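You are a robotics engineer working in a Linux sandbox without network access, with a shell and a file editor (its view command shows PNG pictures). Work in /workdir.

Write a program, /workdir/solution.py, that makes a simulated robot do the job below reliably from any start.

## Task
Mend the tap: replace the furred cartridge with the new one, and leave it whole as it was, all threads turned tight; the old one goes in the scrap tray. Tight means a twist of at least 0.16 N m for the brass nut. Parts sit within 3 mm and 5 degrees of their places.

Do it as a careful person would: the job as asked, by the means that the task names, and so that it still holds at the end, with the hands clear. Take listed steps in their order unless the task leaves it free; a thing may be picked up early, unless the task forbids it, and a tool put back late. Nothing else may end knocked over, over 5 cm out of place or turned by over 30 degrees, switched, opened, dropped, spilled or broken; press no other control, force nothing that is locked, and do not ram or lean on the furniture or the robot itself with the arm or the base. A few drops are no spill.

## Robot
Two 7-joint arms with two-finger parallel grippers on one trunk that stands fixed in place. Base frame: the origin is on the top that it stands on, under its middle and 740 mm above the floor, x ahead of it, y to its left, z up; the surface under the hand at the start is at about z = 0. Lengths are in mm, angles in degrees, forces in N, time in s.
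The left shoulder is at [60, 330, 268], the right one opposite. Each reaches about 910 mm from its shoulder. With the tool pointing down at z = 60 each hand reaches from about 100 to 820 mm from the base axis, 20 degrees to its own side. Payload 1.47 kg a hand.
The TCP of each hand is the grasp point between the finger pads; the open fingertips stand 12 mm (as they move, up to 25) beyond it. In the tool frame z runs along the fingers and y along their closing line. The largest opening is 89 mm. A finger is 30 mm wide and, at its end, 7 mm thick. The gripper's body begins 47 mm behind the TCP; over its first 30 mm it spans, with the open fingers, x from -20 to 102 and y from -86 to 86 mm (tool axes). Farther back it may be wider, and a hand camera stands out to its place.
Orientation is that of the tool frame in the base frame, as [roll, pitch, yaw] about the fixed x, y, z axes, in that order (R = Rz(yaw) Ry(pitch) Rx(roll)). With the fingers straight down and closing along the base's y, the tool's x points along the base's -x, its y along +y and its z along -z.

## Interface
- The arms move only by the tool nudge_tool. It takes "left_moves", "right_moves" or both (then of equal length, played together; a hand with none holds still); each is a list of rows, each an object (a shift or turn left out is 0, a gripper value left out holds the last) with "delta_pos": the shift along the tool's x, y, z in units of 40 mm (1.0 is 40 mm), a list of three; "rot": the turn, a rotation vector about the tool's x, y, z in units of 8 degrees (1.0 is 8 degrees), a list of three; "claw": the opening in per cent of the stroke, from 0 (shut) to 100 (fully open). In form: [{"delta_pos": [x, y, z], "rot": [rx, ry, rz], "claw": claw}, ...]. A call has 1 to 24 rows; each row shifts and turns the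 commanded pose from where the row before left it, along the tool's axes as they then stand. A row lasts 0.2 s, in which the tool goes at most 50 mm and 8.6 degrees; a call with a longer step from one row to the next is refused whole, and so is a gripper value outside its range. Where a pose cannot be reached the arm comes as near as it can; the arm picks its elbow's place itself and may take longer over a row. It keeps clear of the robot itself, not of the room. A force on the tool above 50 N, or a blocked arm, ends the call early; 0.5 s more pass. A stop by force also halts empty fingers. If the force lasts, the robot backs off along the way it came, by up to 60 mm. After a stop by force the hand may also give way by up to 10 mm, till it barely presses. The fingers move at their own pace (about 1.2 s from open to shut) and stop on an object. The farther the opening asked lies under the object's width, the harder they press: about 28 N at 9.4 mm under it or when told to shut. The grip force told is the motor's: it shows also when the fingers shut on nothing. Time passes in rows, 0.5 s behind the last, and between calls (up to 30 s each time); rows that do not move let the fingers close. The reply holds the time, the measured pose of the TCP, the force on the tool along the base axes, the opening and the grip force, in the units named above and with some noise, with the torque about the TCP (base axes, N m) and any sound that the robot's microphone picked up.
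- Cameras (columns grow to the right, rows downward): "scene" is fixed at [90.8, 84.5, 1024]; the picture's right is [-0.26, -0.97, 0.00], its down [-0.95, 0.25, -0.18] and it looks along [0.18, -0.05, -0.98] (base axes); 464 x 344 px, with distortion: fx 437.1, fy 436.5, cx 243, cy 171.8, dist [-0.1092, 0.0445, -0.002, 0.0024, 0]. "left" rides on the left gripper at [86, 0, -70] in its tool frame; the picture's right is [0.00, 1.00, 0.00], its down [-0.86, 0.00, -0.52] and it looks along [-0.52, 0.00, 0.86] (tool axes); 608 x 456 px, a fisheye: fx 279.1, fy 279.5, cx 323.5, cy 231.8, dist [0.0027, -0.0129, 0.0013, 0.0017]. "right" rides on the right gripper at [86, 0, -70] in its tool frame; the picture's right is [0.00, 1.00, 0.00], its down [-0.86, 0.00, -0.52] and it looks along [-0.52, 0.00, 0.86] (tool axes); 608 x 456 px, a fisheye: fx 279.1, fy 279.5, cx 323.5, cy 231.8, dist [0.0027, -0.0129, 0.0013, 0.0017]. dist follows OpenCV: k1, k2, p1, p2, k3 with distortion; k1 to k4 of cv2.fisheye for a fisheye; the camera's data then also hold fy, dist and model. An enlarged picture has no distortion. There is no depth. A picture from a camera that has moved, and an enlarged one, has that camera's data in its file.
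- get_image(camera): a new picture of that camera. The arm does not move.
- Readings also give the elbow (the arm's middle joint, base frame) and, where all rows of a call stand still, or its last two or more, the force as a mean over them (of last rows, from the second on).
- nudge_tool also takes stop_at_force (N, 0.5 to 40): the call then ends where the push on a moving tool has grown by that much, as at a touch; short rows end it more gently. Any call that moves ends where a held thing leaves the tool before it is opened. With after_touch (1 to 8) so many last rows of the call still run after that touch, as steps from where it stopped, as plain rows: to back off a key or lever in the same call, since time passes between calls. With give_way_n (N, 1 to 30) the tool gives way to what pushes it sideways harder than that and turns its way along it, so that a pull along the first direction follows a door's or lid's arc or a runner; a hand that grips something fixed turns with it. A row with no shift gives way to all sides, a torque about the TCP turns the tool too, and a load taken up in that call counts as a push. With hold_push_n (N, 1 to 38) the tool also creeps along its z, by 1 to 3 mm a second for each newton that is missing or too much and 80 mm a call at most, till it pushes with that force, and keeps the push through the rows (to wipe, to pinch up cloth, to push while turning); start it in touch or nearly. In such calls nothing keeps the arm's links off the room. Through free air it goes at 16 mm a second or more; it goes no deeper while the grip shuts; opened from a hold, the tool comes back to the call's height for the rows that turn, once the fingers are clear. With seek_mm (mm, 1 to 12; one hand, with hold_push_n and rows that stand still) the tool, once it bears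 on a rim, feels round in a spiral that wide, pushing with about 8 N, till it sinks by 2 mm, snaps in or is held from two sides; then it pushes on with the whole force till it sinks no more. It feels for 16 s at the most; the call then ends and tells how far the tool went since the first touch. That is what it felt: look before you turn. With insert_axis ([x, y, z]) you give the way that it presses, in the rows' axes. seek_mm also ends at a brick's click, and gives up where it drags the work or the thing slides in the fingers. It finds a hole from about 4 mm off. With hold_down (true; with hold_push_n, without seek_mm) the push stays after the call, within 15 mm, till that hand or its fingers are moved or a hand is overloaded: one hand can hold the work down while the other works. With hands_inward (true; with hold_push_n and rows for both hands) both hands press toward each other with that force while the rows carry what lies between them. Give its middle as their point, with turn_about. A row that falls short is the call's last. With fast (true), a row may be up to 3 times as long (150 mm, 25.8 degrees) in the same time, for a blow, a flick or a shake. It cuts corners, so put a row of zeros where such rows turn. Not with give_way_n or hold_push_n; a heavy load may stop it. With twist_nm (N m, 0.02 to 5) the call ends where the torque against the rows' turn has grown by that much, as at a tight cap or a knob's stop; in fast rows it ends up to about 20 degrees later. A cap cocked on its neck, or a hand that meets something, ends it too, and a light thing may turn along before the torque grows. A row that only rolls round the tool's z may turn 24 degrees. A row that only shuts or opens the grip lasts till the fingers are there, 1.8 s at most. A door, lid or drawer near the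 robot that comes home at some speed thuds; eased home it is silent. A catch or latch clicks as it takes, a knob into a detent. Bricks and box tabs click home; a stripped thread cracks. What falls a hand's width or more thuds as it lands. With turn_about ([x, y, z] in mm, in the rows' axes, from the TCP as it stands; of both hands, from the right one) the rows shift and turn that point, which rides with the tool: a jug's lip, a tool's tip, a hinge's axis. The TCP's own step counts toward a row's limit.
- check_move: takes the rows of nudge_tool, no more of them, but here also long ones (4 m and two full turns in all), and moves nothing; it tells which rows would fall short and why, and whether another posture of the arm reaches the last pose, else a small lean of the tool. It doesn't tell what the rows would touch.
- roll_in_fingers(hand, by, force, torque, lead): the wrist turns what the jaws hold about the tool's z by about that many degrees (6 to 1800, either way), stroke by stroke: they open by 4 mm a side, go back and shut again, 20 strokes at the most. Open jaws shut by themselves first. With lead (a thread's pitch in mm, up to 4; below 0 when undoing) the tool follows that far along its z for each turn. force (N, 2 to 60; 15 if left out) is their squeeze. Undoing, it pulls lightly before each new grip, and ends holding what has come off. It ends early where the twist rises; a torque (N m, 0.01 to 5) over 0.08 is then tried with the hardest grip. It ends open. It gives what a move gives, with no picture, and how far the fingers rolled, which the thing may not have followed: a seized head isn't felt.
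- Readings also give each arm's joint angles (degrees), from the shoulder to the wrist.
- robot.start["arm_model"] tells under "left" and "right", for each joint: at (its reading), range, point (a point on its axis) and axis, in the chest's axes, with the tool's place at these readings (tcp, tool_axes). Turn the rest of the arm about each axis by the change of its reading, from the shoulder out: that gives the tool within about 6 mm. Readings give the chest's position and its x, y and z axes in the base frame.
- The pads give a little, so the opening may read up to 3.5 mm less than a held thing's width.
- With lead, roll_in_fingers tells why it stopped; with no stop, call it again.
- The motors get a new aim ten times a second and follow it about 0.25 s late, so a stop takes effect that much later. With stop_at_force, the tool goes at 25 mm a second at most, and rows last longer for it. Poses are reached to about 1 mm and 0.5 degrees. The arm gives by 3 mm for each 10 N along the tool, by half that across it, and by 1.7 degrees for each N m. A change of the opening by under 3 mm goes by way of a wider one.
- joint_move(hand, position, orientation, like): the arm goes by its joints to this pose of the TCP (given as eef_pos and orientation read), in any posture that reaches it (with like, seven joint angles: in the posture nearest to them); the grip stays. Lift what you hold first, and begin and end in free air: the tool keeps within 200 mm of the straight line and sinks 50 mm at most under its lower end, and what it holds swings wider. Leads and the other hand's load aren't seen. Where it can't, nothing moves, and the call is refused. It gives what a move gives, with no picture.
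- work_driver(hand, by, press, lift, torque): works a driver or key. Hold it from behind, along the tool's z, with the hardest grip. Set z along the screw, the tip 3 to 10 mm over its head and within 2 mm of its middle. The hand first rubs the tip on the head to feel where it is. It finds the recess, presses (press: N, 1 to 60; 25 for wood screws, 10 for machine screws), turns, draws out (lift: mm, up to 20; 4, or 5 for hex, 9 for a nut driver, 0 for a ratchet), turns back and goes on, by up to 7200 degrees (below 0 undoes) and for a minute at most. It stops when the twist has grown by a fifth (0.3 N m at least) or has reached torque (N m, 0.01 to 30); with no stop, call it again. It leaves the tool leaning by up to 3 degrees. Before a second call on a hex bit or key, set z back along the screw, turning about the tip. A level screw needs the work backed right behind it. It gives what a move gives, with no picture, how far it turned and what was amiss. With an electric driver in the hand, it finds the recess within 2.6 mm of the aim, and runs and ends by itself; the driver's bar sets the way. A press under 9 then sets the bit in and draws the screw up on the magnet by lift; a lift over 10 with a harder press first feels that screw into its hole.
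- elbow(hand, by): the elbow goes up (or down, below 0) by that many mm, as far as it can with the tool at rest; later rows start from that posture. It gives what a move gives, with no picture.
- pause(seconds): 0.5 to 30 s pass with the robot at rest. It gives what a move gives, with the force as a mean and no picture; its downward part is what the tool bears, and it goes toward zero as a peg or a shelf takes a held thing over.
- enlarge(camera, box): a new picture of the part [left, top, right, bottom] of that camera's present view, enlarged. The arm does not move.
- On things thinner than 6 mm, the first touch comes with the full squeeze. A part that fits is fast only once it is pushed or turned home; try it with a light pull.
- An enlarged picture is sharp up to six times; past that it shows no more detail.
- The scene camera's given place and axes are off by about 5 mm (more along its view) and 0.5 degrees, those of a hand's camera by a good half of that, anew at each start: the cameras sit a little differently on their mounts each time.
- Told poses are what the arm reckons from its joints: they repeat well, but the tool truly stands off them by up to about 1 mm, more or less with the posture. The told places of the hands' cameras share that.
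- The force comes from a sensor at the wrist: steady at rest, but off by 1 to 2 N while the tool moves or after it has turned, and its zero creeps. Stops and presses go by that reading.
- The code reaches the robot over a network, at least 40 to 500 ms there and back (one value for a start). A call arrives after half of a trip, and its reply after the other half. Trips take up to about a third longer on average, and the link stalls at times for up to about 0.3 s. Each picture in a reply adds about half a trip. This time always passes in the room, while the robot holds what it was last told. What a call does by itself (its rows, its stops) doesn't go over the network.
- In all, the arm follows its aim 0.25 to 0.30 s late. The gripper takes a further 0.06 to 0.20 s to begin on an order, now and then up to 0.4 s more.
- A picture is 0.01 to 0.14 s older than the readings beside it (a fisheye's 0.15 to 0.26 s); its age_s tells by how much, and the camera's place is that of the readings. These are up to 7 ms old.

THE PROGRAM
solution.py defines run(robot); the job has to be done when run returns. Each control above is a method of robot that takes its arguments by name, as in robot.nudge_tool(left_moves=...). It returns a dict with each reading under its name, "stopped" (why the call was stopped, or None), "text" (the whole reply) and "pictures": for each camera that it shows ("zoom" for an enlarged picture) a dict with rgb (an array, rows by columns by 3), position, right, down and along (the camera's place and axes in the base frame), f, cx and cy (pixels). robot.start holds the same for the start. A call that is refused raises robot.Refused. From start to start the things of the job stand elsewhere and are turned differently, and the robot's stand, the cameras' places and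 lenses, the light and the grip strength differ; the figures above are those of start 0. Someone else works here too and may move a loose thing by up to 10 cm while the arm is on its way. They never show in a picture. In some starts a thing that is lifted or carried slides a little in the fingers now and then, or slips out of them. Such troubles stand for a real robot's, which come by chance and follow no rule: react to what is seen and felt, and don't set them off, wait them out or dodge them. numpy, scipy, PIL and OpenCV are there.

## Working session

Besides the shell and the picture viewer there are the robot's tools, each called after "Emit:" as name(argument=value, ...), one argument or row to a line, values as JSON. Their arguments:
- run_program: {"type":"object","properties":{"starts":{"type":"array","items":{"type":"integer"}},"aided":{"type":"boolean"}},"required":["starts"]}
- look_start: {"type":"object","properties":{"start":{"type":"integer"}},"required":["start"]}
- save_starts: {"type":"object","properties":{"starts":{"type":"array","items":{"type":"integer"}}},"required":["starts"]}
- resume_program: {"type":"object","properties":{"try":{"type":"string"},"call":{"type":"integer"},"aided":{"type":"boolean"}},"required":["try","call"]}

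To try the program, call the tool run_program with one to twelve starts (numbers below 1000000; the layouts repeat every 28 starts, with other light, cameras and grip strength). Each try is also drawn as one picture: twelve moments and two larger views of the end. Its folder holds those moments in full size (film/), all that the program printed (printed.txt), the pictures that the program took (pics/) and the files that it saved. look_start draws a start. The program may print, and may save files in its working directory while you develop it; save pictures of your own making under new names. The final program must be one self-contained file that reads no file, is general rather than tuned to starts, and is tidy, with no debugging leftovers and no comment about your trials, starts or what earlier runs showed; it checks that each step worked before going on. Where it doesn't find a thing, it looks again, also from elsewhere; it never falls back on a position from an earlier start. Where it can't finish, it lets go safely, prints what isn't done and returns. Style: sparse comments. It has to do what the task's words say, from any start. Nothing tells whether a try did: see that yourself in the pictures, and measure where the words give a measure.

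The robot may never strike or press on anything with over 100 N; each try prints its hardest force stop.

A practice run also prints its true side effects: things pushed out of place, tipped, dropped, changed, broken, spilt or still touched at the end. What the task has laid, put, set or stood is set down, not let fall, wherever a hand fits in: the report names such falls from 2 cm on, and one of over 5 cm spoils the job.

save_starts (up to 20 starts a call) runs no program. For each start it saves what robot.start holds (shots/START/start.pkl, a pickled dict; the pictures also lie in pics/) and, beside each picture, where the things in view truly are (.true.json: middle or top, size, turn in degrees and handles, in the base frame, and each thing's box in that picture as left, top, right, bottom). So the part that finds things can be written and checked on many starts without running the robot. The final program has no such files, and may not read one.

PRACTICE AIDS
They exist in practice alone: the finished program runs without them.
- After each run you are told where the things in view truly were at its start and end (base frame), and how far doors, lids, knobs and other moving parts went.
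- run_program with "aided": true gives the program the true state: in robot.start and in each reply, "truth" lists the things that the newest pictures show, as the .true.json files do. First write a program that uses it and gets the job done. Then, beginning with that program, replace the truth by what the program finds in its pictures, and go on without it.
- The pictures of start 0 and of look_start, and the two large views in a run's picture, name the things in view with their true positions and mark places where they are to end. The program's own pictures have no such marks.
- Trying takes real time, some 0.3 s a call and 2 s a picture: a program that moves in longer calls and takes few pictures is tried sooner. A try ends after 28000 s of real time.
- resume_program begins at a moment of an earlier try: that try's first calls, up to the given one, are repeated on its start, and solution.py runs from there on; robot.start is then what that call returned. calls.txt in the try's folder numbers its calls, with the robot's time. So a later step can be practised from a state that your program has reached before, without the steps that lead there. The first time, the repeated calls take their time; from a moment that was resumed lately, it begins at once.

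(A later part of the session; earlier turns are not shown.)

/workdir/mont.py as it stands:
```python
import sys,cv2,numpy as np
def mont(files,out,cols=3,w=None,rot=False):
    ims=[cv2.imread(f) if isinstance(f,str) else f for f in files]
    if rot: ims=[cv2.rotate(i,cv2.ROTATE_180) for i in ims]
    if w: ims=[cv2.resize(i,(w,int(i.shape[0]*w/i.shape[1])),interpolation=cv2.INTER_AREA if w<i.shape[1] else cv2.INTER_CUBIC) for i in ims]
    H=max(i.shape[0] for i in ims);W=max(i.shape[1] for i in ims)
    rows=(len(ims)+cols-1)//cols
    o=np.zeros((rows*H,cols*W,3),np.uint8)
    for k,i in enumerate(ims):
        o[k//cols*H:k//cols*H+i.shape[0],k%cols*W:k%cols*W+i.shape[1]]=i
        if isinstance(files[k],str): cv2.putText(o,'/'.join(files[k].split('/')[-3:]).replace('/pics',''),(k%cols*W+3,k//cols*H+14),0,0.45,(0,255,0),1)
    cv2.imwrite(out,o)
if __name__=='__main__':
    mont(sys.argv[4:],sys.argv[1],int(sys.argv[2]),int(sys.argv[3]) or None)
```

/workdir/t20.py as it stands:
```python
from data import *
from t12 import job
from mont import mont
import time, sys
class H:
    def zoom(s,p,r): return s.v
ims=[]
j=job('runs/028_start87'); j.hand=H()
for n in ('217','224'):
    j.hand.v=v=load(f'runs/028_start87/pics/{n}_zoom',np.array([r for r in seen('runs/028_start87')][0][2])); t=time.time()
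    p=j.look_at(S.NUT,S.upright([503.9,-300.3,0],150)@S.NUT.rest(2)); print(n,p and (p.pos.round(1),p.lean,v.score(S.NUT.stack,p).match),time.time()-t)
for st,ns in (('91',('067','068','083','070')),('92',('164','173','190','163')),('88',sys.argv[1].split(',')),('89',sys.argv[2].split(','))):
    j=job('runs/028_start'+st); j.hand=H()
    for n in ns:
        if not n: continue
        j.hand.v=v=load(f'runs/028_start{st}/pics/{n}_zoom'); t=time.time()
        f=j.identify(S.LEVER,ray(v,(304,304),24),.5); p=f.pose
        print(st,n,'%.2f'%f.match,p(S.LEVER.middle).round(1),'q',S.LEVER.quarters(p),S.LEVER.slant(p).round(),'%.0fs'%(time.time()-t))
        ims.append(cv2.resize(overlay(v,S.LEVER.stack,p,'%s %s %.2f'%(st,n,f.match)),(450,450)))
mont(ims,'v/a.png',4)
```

View /workdir/v/b.png

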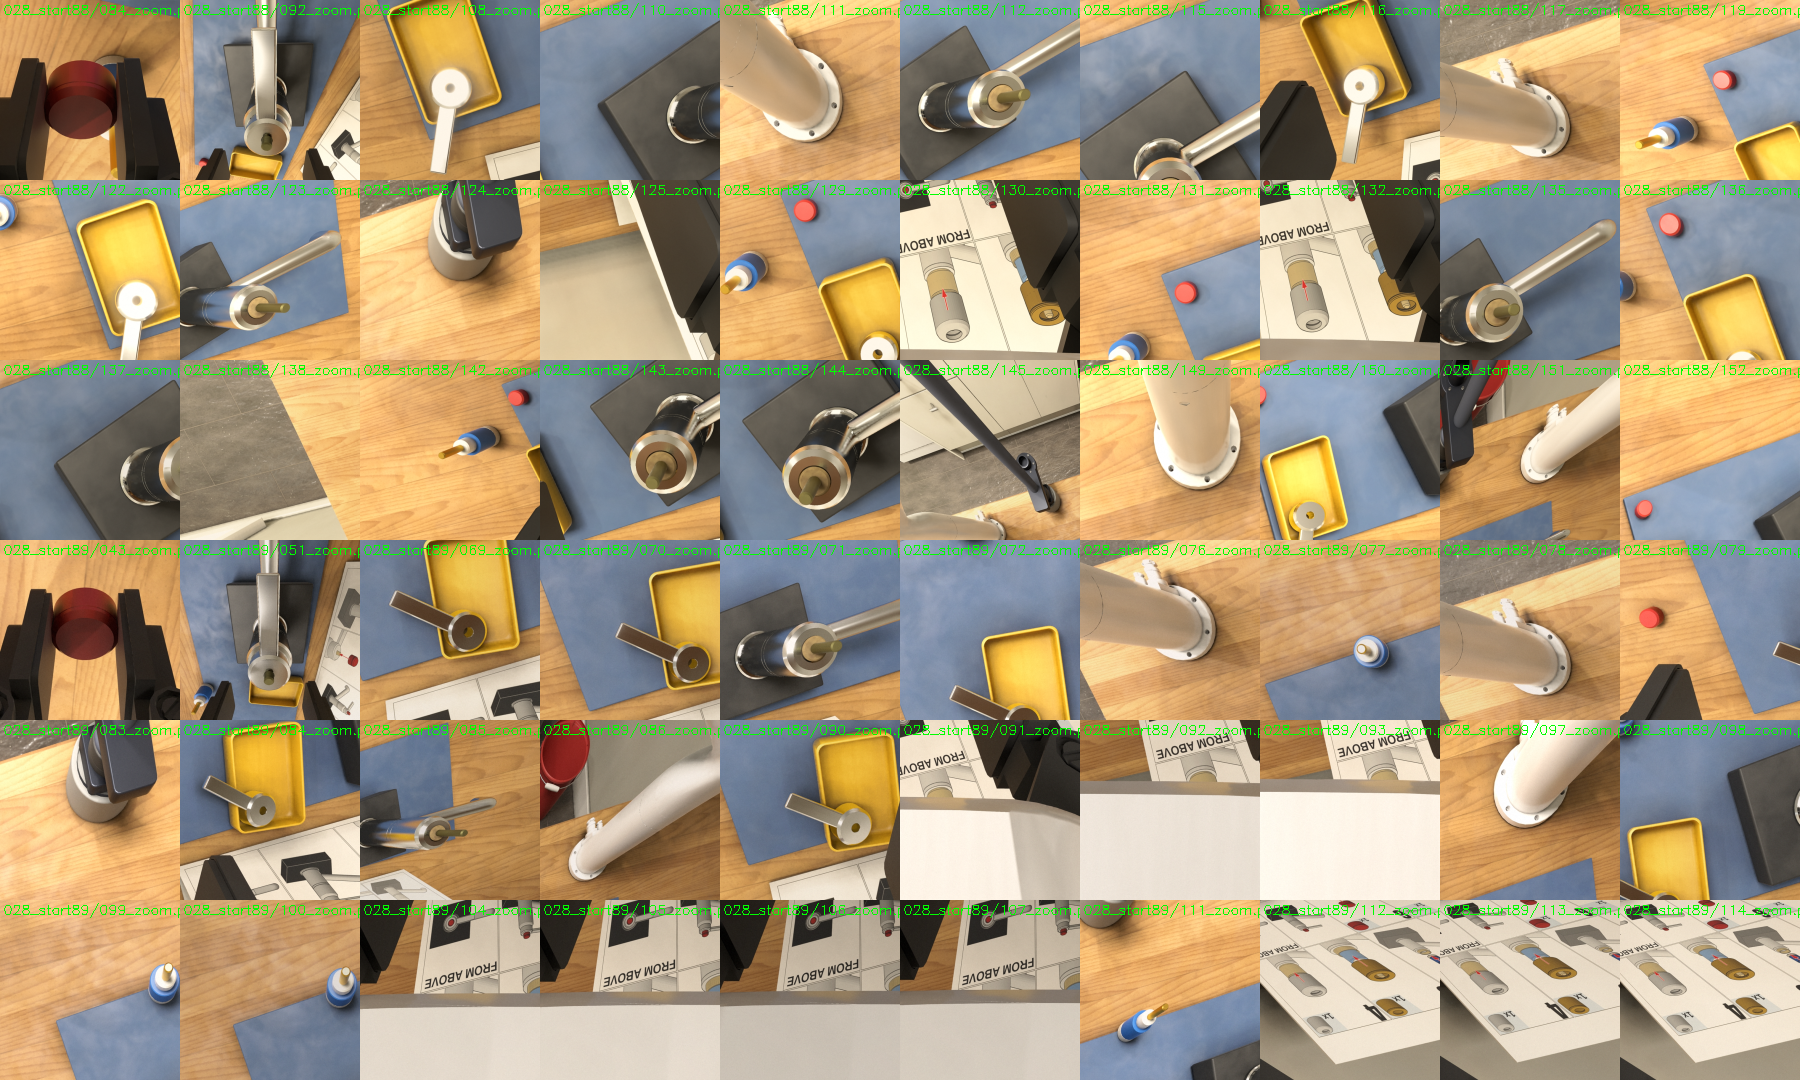

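```bash
cd /workdir && python3 t20.py 108,116,122,123 069,070,084,090 | tail -8
```

```text
88 108 0.50 [ 462.  -160.7   39.1] q 2 [ -3. -14.   0.] 8s
88 116 0.57 [ 461.2 -159.9   42.2] q 0 [  0. -16.   1.] 8s
88 122 0.39 [ 397.3 -176.1   31.4] q 3 [  3. -27.   0.] 15s
88 123 0.24 [333.7 237.1  36. ] q 3 [-11.  -7.   0.] 7s
89 069 0.38 [433.4 -22.4  41.2] q 2 [-1. -6. -0.] 13s
89 070 0.54 [439.4 -19.9  29.4] q 0 [-16.   1.   1.] 6s
89 084 0.33 [444.2 -10.7  11.4] q 0 [-8.  2.  0.] 10s
89 090 0.33 [440.7 -18.7  27.2] q 0 [-15.   4.   1.] 12s
```

View /workdir/v/a.png

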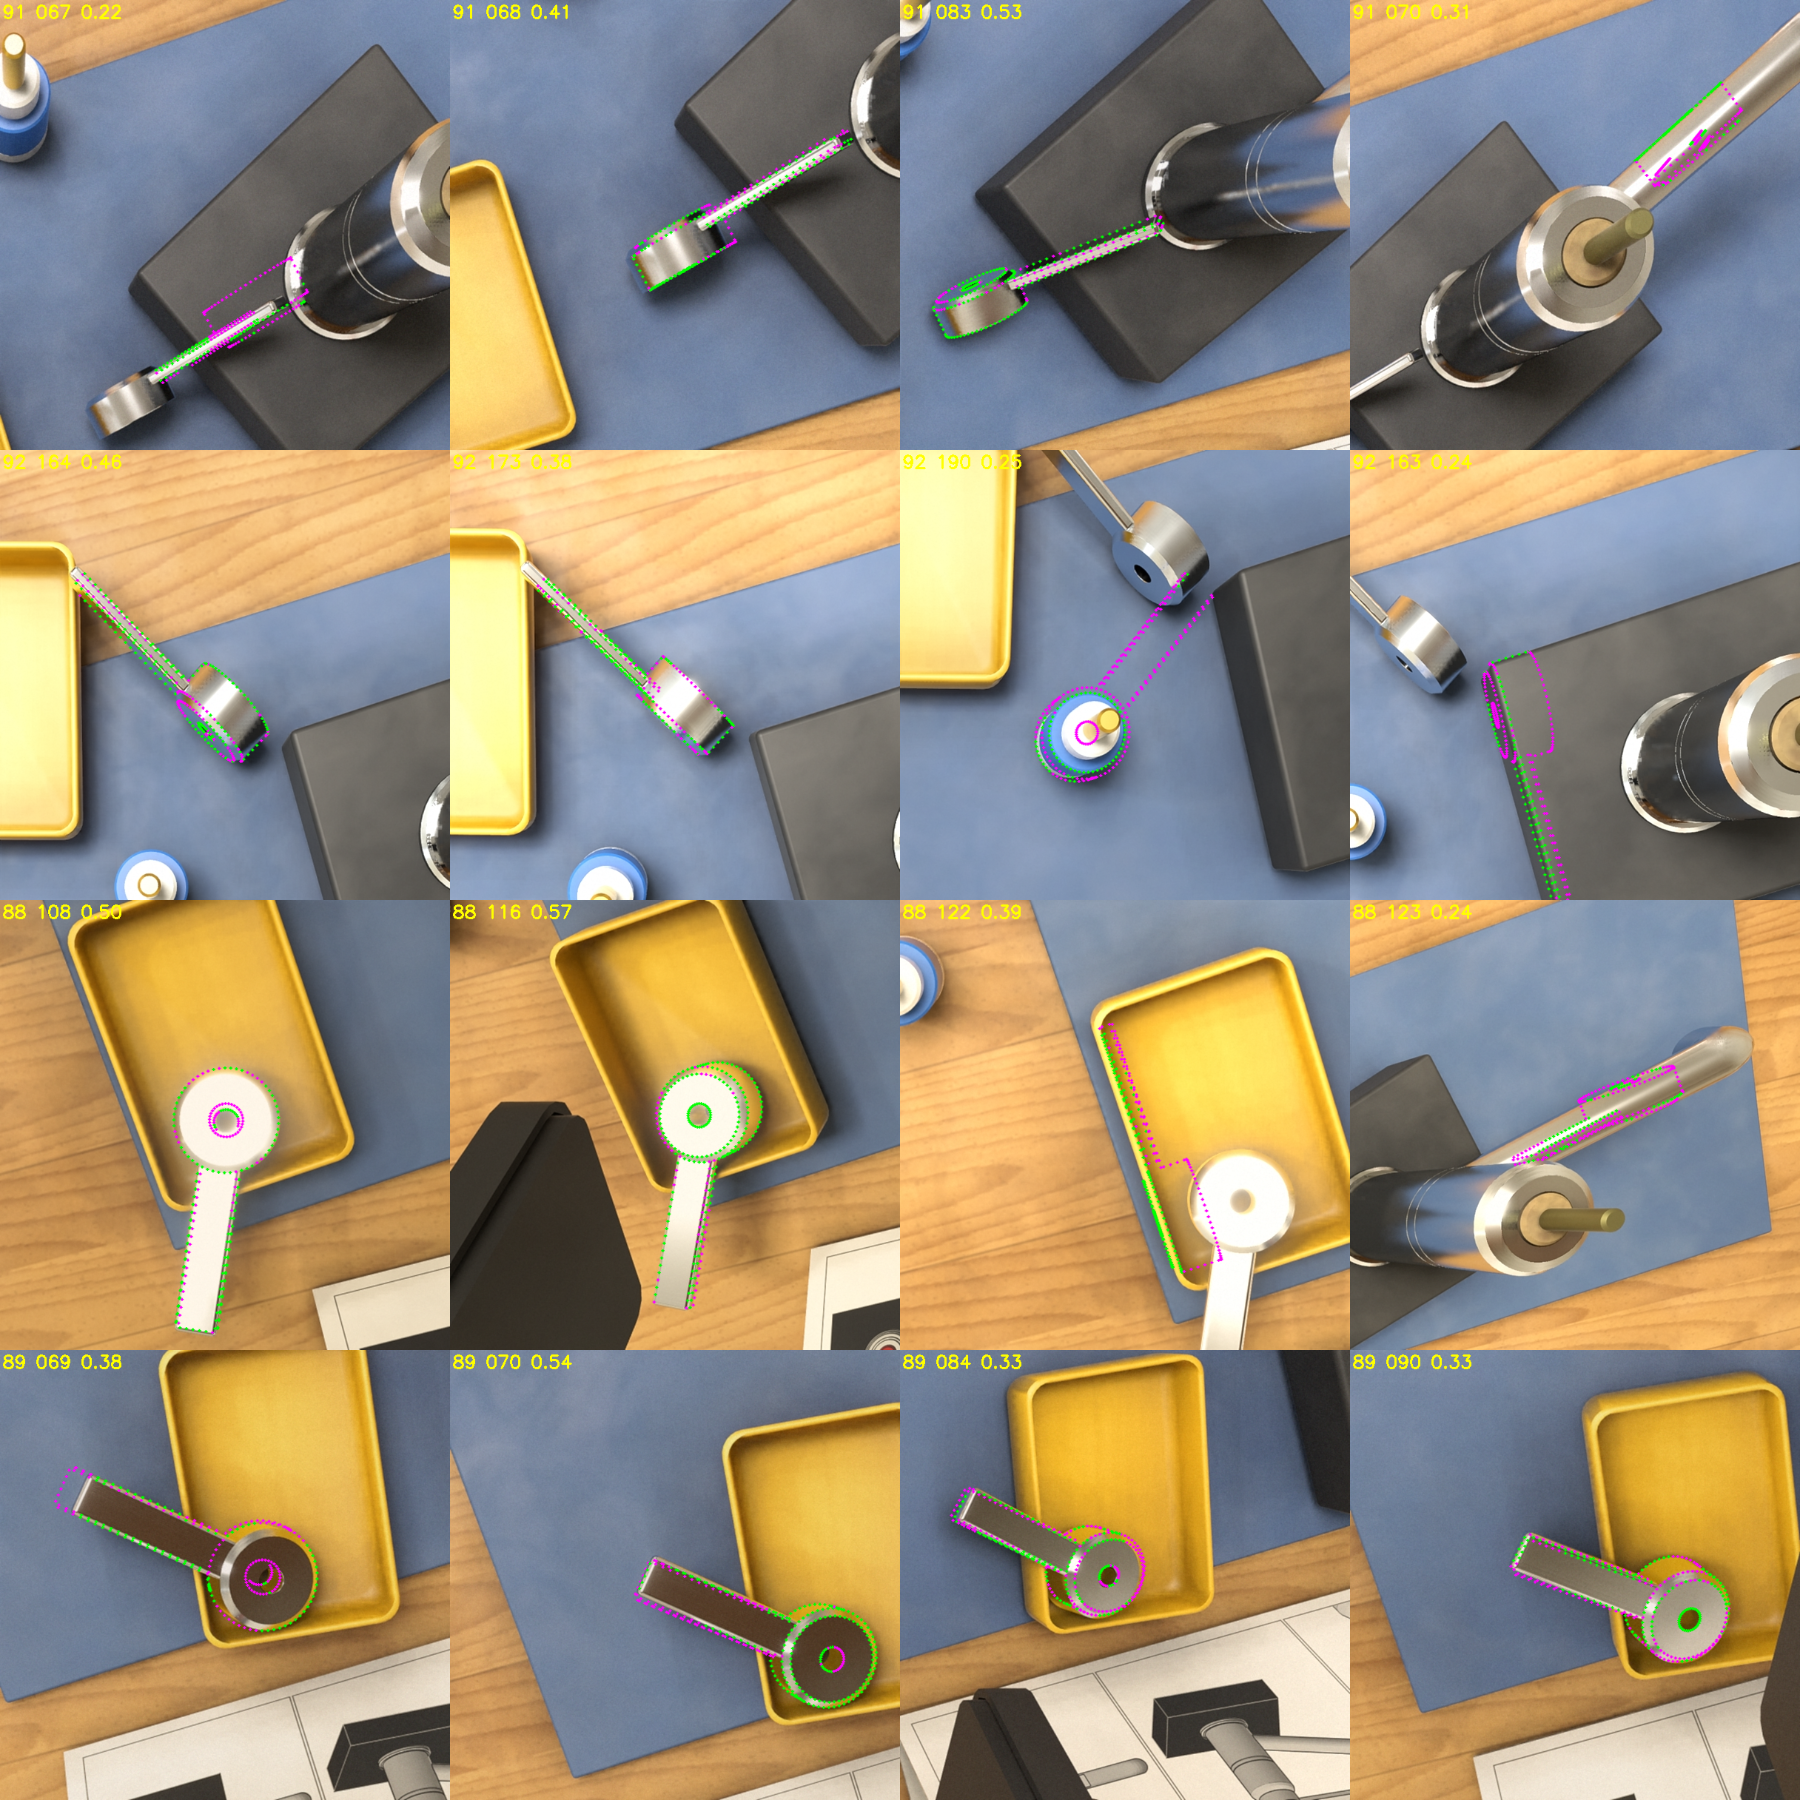

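```bash
cd /workdir && ls && wc -l src/*.py && cat build.sh && cat src/a_geom.py
```

```text
__pycache__
build.sh
data.py
dev.py
ed.py
exp.py
final.py
last.sh
lib.py
mont.py
old_final.py
pics
rows.pkl
runs
shapes_tmp.py
shots
show.sh
solution.py
src
src_017
src_018
src_021
src_025
src_028
src_028b
start0
stat1.py
t1.py
t10.py
t11.py
t12.py
t13.py
t14.py
t15.py
t16.py
t17.py
t18.py
t19.py
t2.py
t20.py
t2b.py
t3.py
t4.py
t5.py
t6.py
t7.py
t8.py
t9.py
v
   92 src/a_geom.py
  208 src/aided.py
  410 src/b_vision.py
  121 src/c_hand.py
  129 src/d_bench.py
  679 src/e_job.py
   24 src/x_probe.py
   18 src/x_reach.py
    8 src/x_room.py
   19 src/x_survey.py
   77 src/z_dev.py
   20 src/z_drop.py
   30 src/z_flip.py
 1835 total
cd /workdir; cat src/a_geom.py src/b_vision.py src/c_hand.py src/d_bench.py src/e_job.py > final.py
cp final.py solution.py
for f in "$@"; do cat src/$f >> solution.py; done
python3 -m pyflakes solution.py 2>/dev/null | head; python3 -c "import solution" && wc -l solution.py
"""Replace the cartridge of a mixer tap, with the right hand and its camera."""
from contextlib import suppress
from dataclasses import dataclass, replace
from functools import cached_property, partial
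from itertools import product

import cv2
import numpy as np
from scipy import ndimage
from scipy.optimize import least_squares
from scipy.spatial.distance import cdist
from scipy.spatial.transform import Rotation

X, Y, UP = np.eye(3)
FLAT = X + Y


def turn(vector):
    return Rotation.from_rotvec(np.array(vector, float), degrees=True).as_matrix()


def turn_of(rot):
    return Rotation.from_matrix(rot).as_rotvec(degrees=True)


def unit(v):
    return v / (np.linalg.norm(v, axis=-1, keepdims=True) + 1e-12)


def wrap(angle):
    return (angle + 180) % 360 - 180


def heading(v):
    return float(np.degrees(np.arctan2(v[1], v[0])))


def toward(yaw):
    return np.array([np.cos(np.radians(yaw)), np.sin(np.radians(yaw)), 0])


def down(yaw):
    """Fingers straight down, with the hand camera on the side that yaw names."""
    return turn(UP * yaw) @ np.diag([1., -1, -1])


@dataclass(frozen=True, eq=False)
class Pose:
    pos: np.ndarray
    rot: np.ndarray

    def __call__(self, points):
        return np.asarray(points, float) @ self.rot.T + self.pos

    def __matmul__(self, other):
        return Pose(self(other.pos), self.rot @ other.rot)

    def inverse(self):
        return Pose(-self.pos @ self.rot, self.rot.T)

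    def shifted(self, by):
        return Pose(self.pos + by, self.rot)

    def at(self, height):
        return Pose(self.pos * FLAT + UP * height, self.rot)

    def near(self, other, mm, degrees):
        return np.linalg.norm(self.pos - other.pos) < mm and np.linalg.norm(turn_of(self.rot.T @ other.rot)) < degrees

    @property
    def yaw(self):
        return heading(self.rot[:, 0])

    @property
    def lean(self):
        return float(np.degrees(np.arccos(np.clip(self.rot[2, 2], -1, 1))))

    def turned(self, by, point):
        """Turned by that rotation vector about a point of its own."""
        rot = turn(by) @ self.rot
        return Pose(self(point) - rot @ point, rot)


def upright(pos, yaw=0.):
    return Pose(np.array(pos, float), turn(UP * yaw))


def pitched(angle):
    """A turn of the tool about the closing line of its pads."""
    return Pose(12 * UP, turn(angle * Y)) @ upright(-12 * UP)
```

```bash
cd /workdir && cat src/b_vision.py
```

```text
@dataclass(frozen=True, eq=False)
class Shape:
    """A turned body: its outer profile, sharp rims and bore as (radius, height), in mm."""
    profile: tuple
    rims: tuple
    bore: tuple = ((-1, 0),)
    lines: tuple = ()
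    bar: tuple = ((0, 0, 0), (0, 0, 0))

    @property
    def radius(self):
        return max(r for r, _ in self.profile)

    @property
    def height(self):
        return self.profile[-1][1]

    def hides(self, points):
        r, z = np.hypot(points[..., 0], points[..., 1]), points[..., 2]
        inner, outer = (np.interp(z, *np.array(wall).T[::-1]) for wall in (self.bore, self.profile))
        solid = (r > inner + .15) & (r < outer - .15) & (z > .1) & (z < self.height - .1)
        return solid | ((points > self.bar[0]) & (points < self.bar[1])).all(-1)

    def edges(self, eye):
        points, tangents = [], []
        for r, z in self.rims:
            a = np.linspace(0, 2 * np.pi, int(24 + 1.5 * r), endpoint=False)
            points.append(np.c_[r * np.cos(a), r * np.sin(a), np.full_like(a, z)])
            tangents.append(np.c_[-np.sin(a), np.cos(a), 0 * a])
        lines = list(self.lines)
        for (r, z0), (r1, z1) in zip(self.profile, self.profile[1:]):
            if r == r1 and z1 - z0 > 6 and np.hypot(*eye[:2]) > 1.2 * r:
                for sign in (-1, 1):
                    side = r * toward(heading(eye) + sign * np.degrees(np.arccos(r / np.hypot(*eye[:2]))))
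                    lines.append((side + UP * (z0 + 1), side + UP * (z1 - 1)))
        for a, b in np.array(lines, float).reshape(-1, 2, 3):
            n = int(np.linalg.norm(b - a) / 3.5) + 2
            points.append(np.linspace(a, b, n))
            tangents.append(np.tile(unit(b - a), (n, 1)))
        return np.vstack(points), np.vstack(tangents)


def visible_edges(stack, eye):
    """Edge points and tangents of (shape, height) pairs on one axis, seen from eye."""
    found = [(shape.edges(eye - UP * z), z) for shape, z in stack]
    points = np.vstack([p + UP * z for (p, _), z in found])
    tangents = np.vstack([t for (_, t), _ in found])
    rays = points[:, None] + unit(eye - points)[:, None] * np.geomspace(.6, 110, 28)[:, None]
    hidden = np.any([shape.hides(rays - UP * z).any(1) for shape, z in stack], 0)
    return points[~hidden], tangents[~hidden]


@dataclass(frozen=True, eq=False)
class Fit:
    pose: Pose
    match: float


def best(fits):
    return max(fits, key=lambda fit: fit.match)


class View:
    """One picture, its camera, and the fitting of shapes to its edges."""
    BINS = 12

    def __init__(self, picture, mount_error):
        self.data, self.rgb = picture, np.asarray(picture['rgb'])
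        self.told = Pose(np.array(picture['position'], float),
                         np.array([picture['right'], picture['down'], picture['along']], float).T)
        self.remount(mount_error)
        self.focal = np.array([picture['f'], picture.get('fy') or picture['f']])
        self.centre = np.array([picture['cx'], picture['cy']])
        self.fisheye = picture.get('model') == 'fisheye'
        self.spread_maps = {}

    def remount(self, error):
        self.camera = self.told @ Pose(np.array(error[:3]), turn(error[3:]))

    def lens_angle(self, t):
        k = self.data['dist']
        return t * (1 + t ** 2 * (k[0] + t ** 2 * (k[1] + t ** 2 * (k[2] + t ** 2 * k[3]))))

    def project(self, points):
        p = (points - self.camera.pos) @ self.camera.rot
        if self.fisheye:
            r = np.hypot(p[..., 0], p[..., 1]) + 1e-9
            scale = self.lens_angle(np.arctan2(r, p[..., 2])) / r
        else:
            scale = 1 / np.maximum(p[..., 2], 1)
        return p[..., :2] * scale[..., None] * self.focal + self.centre

    @staticmethod
    def sample(image, pixels):
        return ndimage.map_coordinates(image, [pixels[..., 1], pixels[..., 0]], order=1)

    def inside(self, pixels, margin=3):
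        return ((pixels > margin) & (pixels < np.array(self.rgb.shape[1::-1]) - margin - 1)).all(-1)

    def colours(self, points):
        """Log red/green, log blue/green, log green and log red at points; NaN outside the picture."""
        logs = np.log(cv2.GaussianBlur(self.rgb.astype(np.float32), (0, 0), .8) + 8)
        pixels = self.project(points)
        red, green, blue = (self.sample(logs[..., k], pixels) for k in range(3))
        return np.where(self.inside(pixels)[..., None], np.stack([red - green, blue - green, green, red], -1), np.nan)

    @cached_property
    def tensor(self):
        image = np.sqrt(self.rgb.astype(np.float32) / 255)
        grey = image.mean(2, keepdims=True)
        image = cv2.GaussianBlur(grey + 1.7 * (image - grey), (0, 0), .7 if self.fisheye else 1.2)
        gx, gy = (cv2.Sobel(image, cv2.CV_32F, dx, 1 - dx, scale=1 / 8) for dx in (1, 0))
        return [(a * b).mean(2) for a, b in ((gx, gx), (gx, gy), (gy, gy))]

    @staticmethod
    def strength(xx, xy, yy, nx, ny):
        across = xx * nx * nx + 2 * xy * nx * ny + yy * ny * ny
        return np.sqrt(np.maximum(across - 5 * (xx + yy - across), 0))

    @cached_property
    def direction_maps(self):
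        maps = []
        for a in np.arange(self.BINS) * np.pi / self.BINS:
            s = self.strength(*self.tensor, float(np.cos(a)), float(np.sin(a)))
            maps.append(s * s / (s * s + .012 ** 2))
        return maps

    def spread(self, reach):
        if reach not in self.spread_maps:
            kernel = cv2.getStructuringElement(cv2.MORPH_ELLIPSE, (2 * reach + 1,) * 2)
            self.spread_maps[reach] = np.pad([cv2.dilate(m, kernel) for m in self.direction_maps], ((0, 0), (1, 1), (1, 1)))
        return self.spread_maps[reach]

    def outline(self, stack, pose):
        points, tangents = visible_edges(stack, pose.inverse()(self.camera.pos))
        pixels = self.project(pose(points))
        along = unit(self.project(pose(points + .1 * tangents)) - pixels)
        return points, pixels, np.c_[-along[:, 1], along[:, 0]]

    def pixels_per_mm(self, point):
        return np.linalg.norm(self.project(point + self.camera.rot[:, 0]) - self.project(point))

    @staticmethod
    def shares(pixels, scale):
        """Weights under which edges that crowd together in the picture count as one."""
        weights = 1 / np.exp(-cdist(pixels, pixels, 'sqeuclidean') / (2.5 * scale) ** 2).sum(1)
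        return weights / weights.sum()

    def scan(self, stack, pose, reach, step):
        """Best of the shifts on a grid; reach gives three half-widths as vectors."""
        steps = [np.linspace(-1, 1, 2 * int(np.ceil(np.linalg.norm(r) / step)) + 1) for r in reach]
        shifts = np.stack(np.meshgrid(*steps), -1).reshape(-1, 3) @ np.array(reach)
        points, pixels, normals = self.outline(stack, pose)
        scale = self.pixels_per_mm(pose(points.mean(0)))
        keep = np.searchsorted(np.cumsum(self.shares(pixels, scale)), (np.arange(120) + .5) / 120)
        bins = np.rint(np.arctan2(normals[keep, 1], normals[keep, 0]) * self.BINS / np.pi).astype(int) % self.BINS
        points = pose(points[keep])
        maps = self.spread(int(np.clip(round(.45 * step * scale), 0, 10)))
        scores = []
        for chunk in np.array_split(shifts, len(shifts) // 4000 + 1):
            pixels = np.rint(self.project(points + chunk[:, None])).astype(int) + 1
            u, v = np.clip(pixels[..., 0], 0, maps.shape[2] - 1), np.clip(pixels[..., 1], 0, maps.shape[1] - 1)
            scores.append(maps[bins, v, u].mean(1))
        scores = np.concatenate(scores)
        return Fit(pose.shifted(shifts[scores.argmax()]), float(scores.max()))

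    def nearest_edges(self, pixels, normals, reach):
        offsets = np.arange(-reach - 1, reach + 1.1, .5)
        probes = pixels[:, None] + normals[:, None] * offsets[:, None]
        s = self.strength(*(self.sample(t, probes) for t in self.tensor), normals[:, :1], normals[:, 1:])
        a, b, c = s[:, :-2], s[:, 1:-1], s[:, 2:]
        worth = (b >= a) * (b > c) * b * b / (b * b + .008 ** 2) * self.inside(pixels)[:, None]
        rows, best = np.arange(len(s)), (worth * np.exp(-(offsets[1:-1] / reach) ** 2)).argmax(1)
        a, b, c = a[rows, best], b[rows, best], c[rows, best]
        return offsets[best + 1] + .25 * (a - c) / np.minimum(a - 2 * b + c, -1e-9), worth[rows, best]

    def refine(self, stack, pose, play, frame=np.eye(3), reach=1.5):
        """Least-squares fit; play gives the likely shifts (mm) and turns (degrees) in frame."""
        play, total = np.array(play, float), np.zeros(6)
        pivot = UP * (stack[-1][1] + stack[-1][0].height / 2)
        scale = self.pixels_per_mm(pose(pivot))

        def moved(pose, by):
            rot = turn(frame @ by[3:]) @ pose.rot
            return Pose(pose(pivot) + frame @ by[:3] - rot @ pivot, rot)

        for window in np.geomspace(max(reach * scale, 2.5), 2, 6):
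            points, pixels, normals = self.outline(stack, pose)
            gaps, worth = self.nearest_edges(pixels, normals, window)
            slopes = np.array([((self.project(moved(pose, .01 * e)(points)) - pixels) * normals).sum(1) * 100
                               for e in np.eye(6)]).T * play
            step = np.zeros(6)
            for _ in range(5):
                weights = worth / (1 + ((gaps - slopes @ step) / (.3 * window)) ** 2) ** 2 / (.5 * window) ** 2
                step = np.linalg.solve(slopes.T @ (slopes * weights[:, None]) + np.eye(6), slopes.T @ (gaps * weights) - total)
            total += step
            pose = moved(pose, step * play)
        return self.score(stack, pose)

    def score(self, stack, pose):
        points, pixels, normals = self.outline(stack, pose)
        gaps, worth = self.nearest_edges(pixels, normals, 2)
        scale = self.pixels_per_mm(pose(points.mean(0)))
        return Fit(pose, float(self.shares(pixels, scale) @ (worth * np.exp(-(gaps / max(1., .2 * scale)) ** 2))))

    def best_fit(self, stack, guesses, play):
        """Scan round every guess, and fit from the most promising."""
        reach = np.diag([2 * play[0], 2 * play[1], 0.])
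        scans = sorted((self.scan(stack, pose, reach, max(play[0] / 4, 1.5)) for pose in guesses), key=lambda f: -f.match)
        close = np.minimum(play, [3, 3, 4, 5, 5, 5])
        return best(self.fit(stack, scan.pose, close) for scan in scans[:3 + len(scans) // 150])

    def fit(self, stack, pose, play, frame=np.eye(3)):
        """Scan twice the play round pose, then refine."""
        reach = 2 * np.array(play[:3], float)
        step = max(reach.max() / 10, .7)
        while True:
            pose = self.scan(stack, pose, (frame * reach).T, step).pose
            if step < 1:
                return self.refine(stack, pose, play, frame)
            reach, step = np.minimum(reach, 2.5 * step), max(step / 2, .7)

    def measure(self, part, pose, play, frame=np.eye(3)):
        """Fit a part; one with a handle is also swung about its axis."""
        fit = self.fit(part.stack, pose, play, frame)
        if part.shape.lines:
            yaws = np.r_[-12:12:.5, 12:348:3] if fit.match < .45 else np.r_[-6:6:.4]
            fit = best(self.score(part.stack, fit.pose @ upright(0 * X, yaw)) for yaw in yaws)
            fit = self.refine(part.stack, fit.pose, np.minimum(play, 2), frame, reach=1)
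        return fit


def overhang(opening):
    """How far the fingertips stand beyond the TCP."""
    return float(np.interp(opening, [0, 10, 24, 35, 44, 54, 70, 89], [24.6, 25.3, 25.3, 24.9, 23.8, 22.4, 18.8, 12.2]))


@dataclass(frozen=True, eq=False)
class Part:
    name: str
    shape: Shape
    seat: float  # height of its foot on the tap
    entry: float  # height of its foot where the fit becomes close
    hold: float  # fingertips above its foot
    tint: str

    @property
    def stack(self):
        return [(self.shape, 0)]

    @property
    def width(self):
        return 2 * self.shape.radius

    @property
    def opening(self):
        return self.width + 16

    @property
    def middle(self):
        return np.array([max(self.shape.bar[1][0] - self.shape.radius, 0), 0, self.shape.height]) / 2

    @property
    def core(self):
        """The middle of its thick body."""
        return UP * min(self.middle[2], 22)

    @property
    def extent(self):
        return float(np.hypot(self.shape.radius + self.middle[0], self.middle[2]))

    @cached_property
    def corners(self):
        rings = [r * toward(a) + UP * z for r, z in self.shape.profile for a in range(0, 360, 45)]
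        return np.array([*rings, *product(*zip(*self.shape.bar))])

    @property
    def squat(self):
        return self.shape.height < self.width

    @property
    def grip(self):
        """The tool's pose in the part's frame, when it is held from above."""
        return Pose(UP * (self.hold + overhang(self.width)), down(0))

    def span(self, pose, tool):
        """Its width along the closing line of the fingers."""
        return self.shape.height if abs(tool.rot[:, 1] @ pose.rot[:, 2]) > .7 else self.width

    def top(self, pose):
        return pose(self.corners)[:, 2].max()

    def flipped(self, pose):
        return pose @ Pose(UP * self.shape.height, turn(180 * X))

    def quarters(self, pose):
        """0 when upright, odd on its side, 2 upside down."""
        return round(pose.lean / 90)

    def attitude(self, quarters, slope=0):
        return turn((90 * quarters + slope) * Y)

    def rest(self, quarters, slope=0):
        """Its pose on a level surface, with its middle over the origin."""
        pose = Pose(0 * X, self.attitude(quarters, slope))
        return pose.shifted(-pose(self.middle) * FLAT - UP * pose(self.corners)[:, 2].min())

    def rests(self, sloping):
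        """The poses in which it may come to lie, on the level or else propped on something."""
        if sloping:
            ways = product([self.rest(0, slope) for slope in (22, 45, 68, 112, *(135, 158) * self.squat)], range(0, 360, 12))
        else:
            ways = [(self.rest(0), 0), (self.rest(2 * self.squat), 0), *product([self.rest(1)], range(0, 360, 8))]
        return [upright(0 * X, yaw) @ rest for rest, yaw in ways]

    def levelled(self, pose, yaw):
        """The level pose nearest to pose; yaw serves where the part shows no direction."""
        quarters = self.quarters(pose)
        rot = turn(UP * (heading(pose.rot[:, 2]) if quarters == 1 else yaw)) @ self.attitude(quarters)
        return Pose(pose(self.core) - rot @ self.core, rot)

    def slant(self, pose):
        """The rotation vector from the level pose to pose."""
        axis = np.cross(self.levelled(pose, 0).rot[:, 2], pose.rot[:, 2])
        return unit(axis) * np.degrees(np.arcsin(np.linalg.norm(axis)))

    def slopes(self, pose):
        return np.linalg.norm(self.slant(pose)) > 7

    def tilt(self, pose):
        """The motion from the level pose to pose, unless that is slight."""
        return upright(0 * X).turned(self.slant(pose) * self.slopes(pose), pose(self.core))

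    def grips(self, pose, yaws):
        """Tool poses that grip it in the level pose, each with how awkward it is."""
        if self.quarters(pose) != 1:
            foot = pose(self.middle) - UP * self.middle[2]
            return [(upright(foot, yaw) @ self.grip, abs(wrap(yaw - yaws[0])) / 20) for yaw in yaws]
        along, radius = heading(pose.rot[:, 2]), self.shape.radius
        across = pose(self.core) + UP * (overhang(self.width) - min(radius - 2.5, 14))
        by_ends = pose(self.middle) + UP * (overhang(self.shape.height) + radius - 20)
        grips = [(Pose(across, down(along + yaw)), yaw / 20) for yaw in (0, 180)]
        return grips + [(Pose(by_ends, down(along + yaw)), 35) for yaw in (90, -90) if self.squat]


class Lever(Part):
    """A hub with a handle along x; it lies on its side, or upside down, when rolled about that."""

    def by_handle(self, pose, tool):
        return pose.inverse()(tool(15 * UP))[0] > 30

    def span(self, pose, tool):
        return 18 if self.by_handle(pose, tool) else super().span(pose, tool)

    def quarters(self, pose):
        return round(np.degrees(np.arctan2(pose.rot[2, 1], pose.rot[2, 2])) / 90) % 4

    def attitude(self, quarters, slope=0):
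        return turn(slope * Y) @ turn(90 * quarters * X)

    def rests(self, sloping):
        ways = product(range(4), (-45, -30, -15, 10, 27)) if sloping else ((0, 0), (2, 0))
        return [upright(0 * X, yaw) @ rest for rest in [self.rest(*way) for way in ways] for yaw in range(0, 360, 8)]

    def levelled(self, pose, yaw):
        rot = turn(UP * pose.yaw) @ self.attitude(self.quarters(pose))
        return Pose(pose(self.core) - rot @ self.core, rot)

    def slant(self, pose):
        return turn_of(pose.rot @ self.levelled(pose, 0).rot.T)

    def grips(self, pose, yaws):
        quarters, hub = self.quarters(pose), pose(self.core)
        if quarters % 2:
            return [(Pose(hub + UP * (overhang(20) - 10), down(pose.yaw + 180)), 0)]
        holds = [(hub + UP * (self.grip.pos[2] - 10), 0)]
        holds += [(pose(self.core + x * X) + UP * (overhang(18) - 7), x) for x in (50, 60, 72)]
        return [(Pose(tcp, down(pose.yaw + 90 * quarters + yaw)), cost + yaw / 5) for tcp, cost in holds for yaw in (0, 180)]


CARTRIDGE = Shape(((16.3, 0), (17.5, 1.2), (17.5, 38.7), (16.4, 40), (12, 40.01), (12, 52.4), (10.5, 54), (5, 54.01),
                   (5, 82.8), (3.8, 84)),
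                  ((17.5, 1.2), (17.5, 9.8), (17.5, 38.7), (12, 40), (12, 52.4), (5, 54), (5, 82.8), (3.8, 84)))
HANDLE = (*(((24, side * y, z), (88, side * y, z)) for y, z in ((7.8, 16.8), (9, 15.6), (9, 12.2), (7.8, 11)) for side in (-1, 1)),
          *(((90, -7, z), (90, 7, z)) for z in (12.2, 15.6)))
OLD = Part('furred cartridge', CARTRIDGE, 117, 135, 23, 'brown')
NEW = replace(OLD, name='new cartridge', tint='blue')
NUT = Part('nut', Shape(((23.75, 0), (23.75, 32), (22.75, 33)),
                        ((21.1, 1), (22, 0), (23.75, 0), (23.75, 32), (22.75, 33), (12.6, 33)),
                        ((22, 0), (21.1, 1), (21.1, 25), (12.6, 29.5))), 127.4, 141, 13, 'yellow')
SHROUD = Part('shroud', Shape(((27, 0), (27, 39), (25, 43), (20, 46)),
                              ((24.3, 1), (25.5, 0), (27, 0), (27, 39), (25, 43), (20, 46), (12.8, 46)),
                              ((25.5, 0), (24.3, 1), (24.3, 36), (12.8, 42))), 123, 160, 20, 'chrome')
LEVER = Lever('lever', Shape(((22, 0), (22, 17), (19, 20)), ((7, 0), (22, 0), (22, 17), (19, 20), (5.4, 20)),
                             ((7, 0), (5.4, 2)), HANDLE, ((21, -8.7, 11.3), (89.7, 8.7, 16.5))), 170.8, 201, 2, 'chrome')
CAP = Part('cap', Shape(((12, 0), (12, 12), (10, 14)), ((5.2, 1.4), (6.6, 0), (12, 0), (12, 12), (10, 14)),
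                        ((6.6, 0), (5.2, 1.4), (5.2, 11), (-1, 11.1))), 191, 201, 2.5, 'red')
NECK = (Shape(((27, 0), (27, 63), (20.2, 63.01), (20.2, 75)), ((27, 63), (17.9, 73.8), (19.1, 75), (20.2, 75)),
              ((17.9, 0),)), 60)
STEM = (Shape(((5, 0), (5, 8.8), (3.8, 10)), ((5, 8.8), (3.8, 10))), 191)
HEAD = [(replace(part.shape, lines=()), part.seat) for part in (SHROUD, LEVER, CAP)]
PLATE_TOP, BOARD_TOP, TRAY_FLOOR = 45.5, 8., 4.
PLATE = (Shape(((27, 0), (27.1, 120)), (), lines=tuple(
    line for s in (-1, 1) for line in (((-67, 70 * s, 0), (67, 70 * s, 0)), ((75 * s, -62, 0), (75 * s, 62, 0))))), PLATE_TOP)


def stack_of(parts):
    return [(part.shape, part.seat) for part in parts]
```

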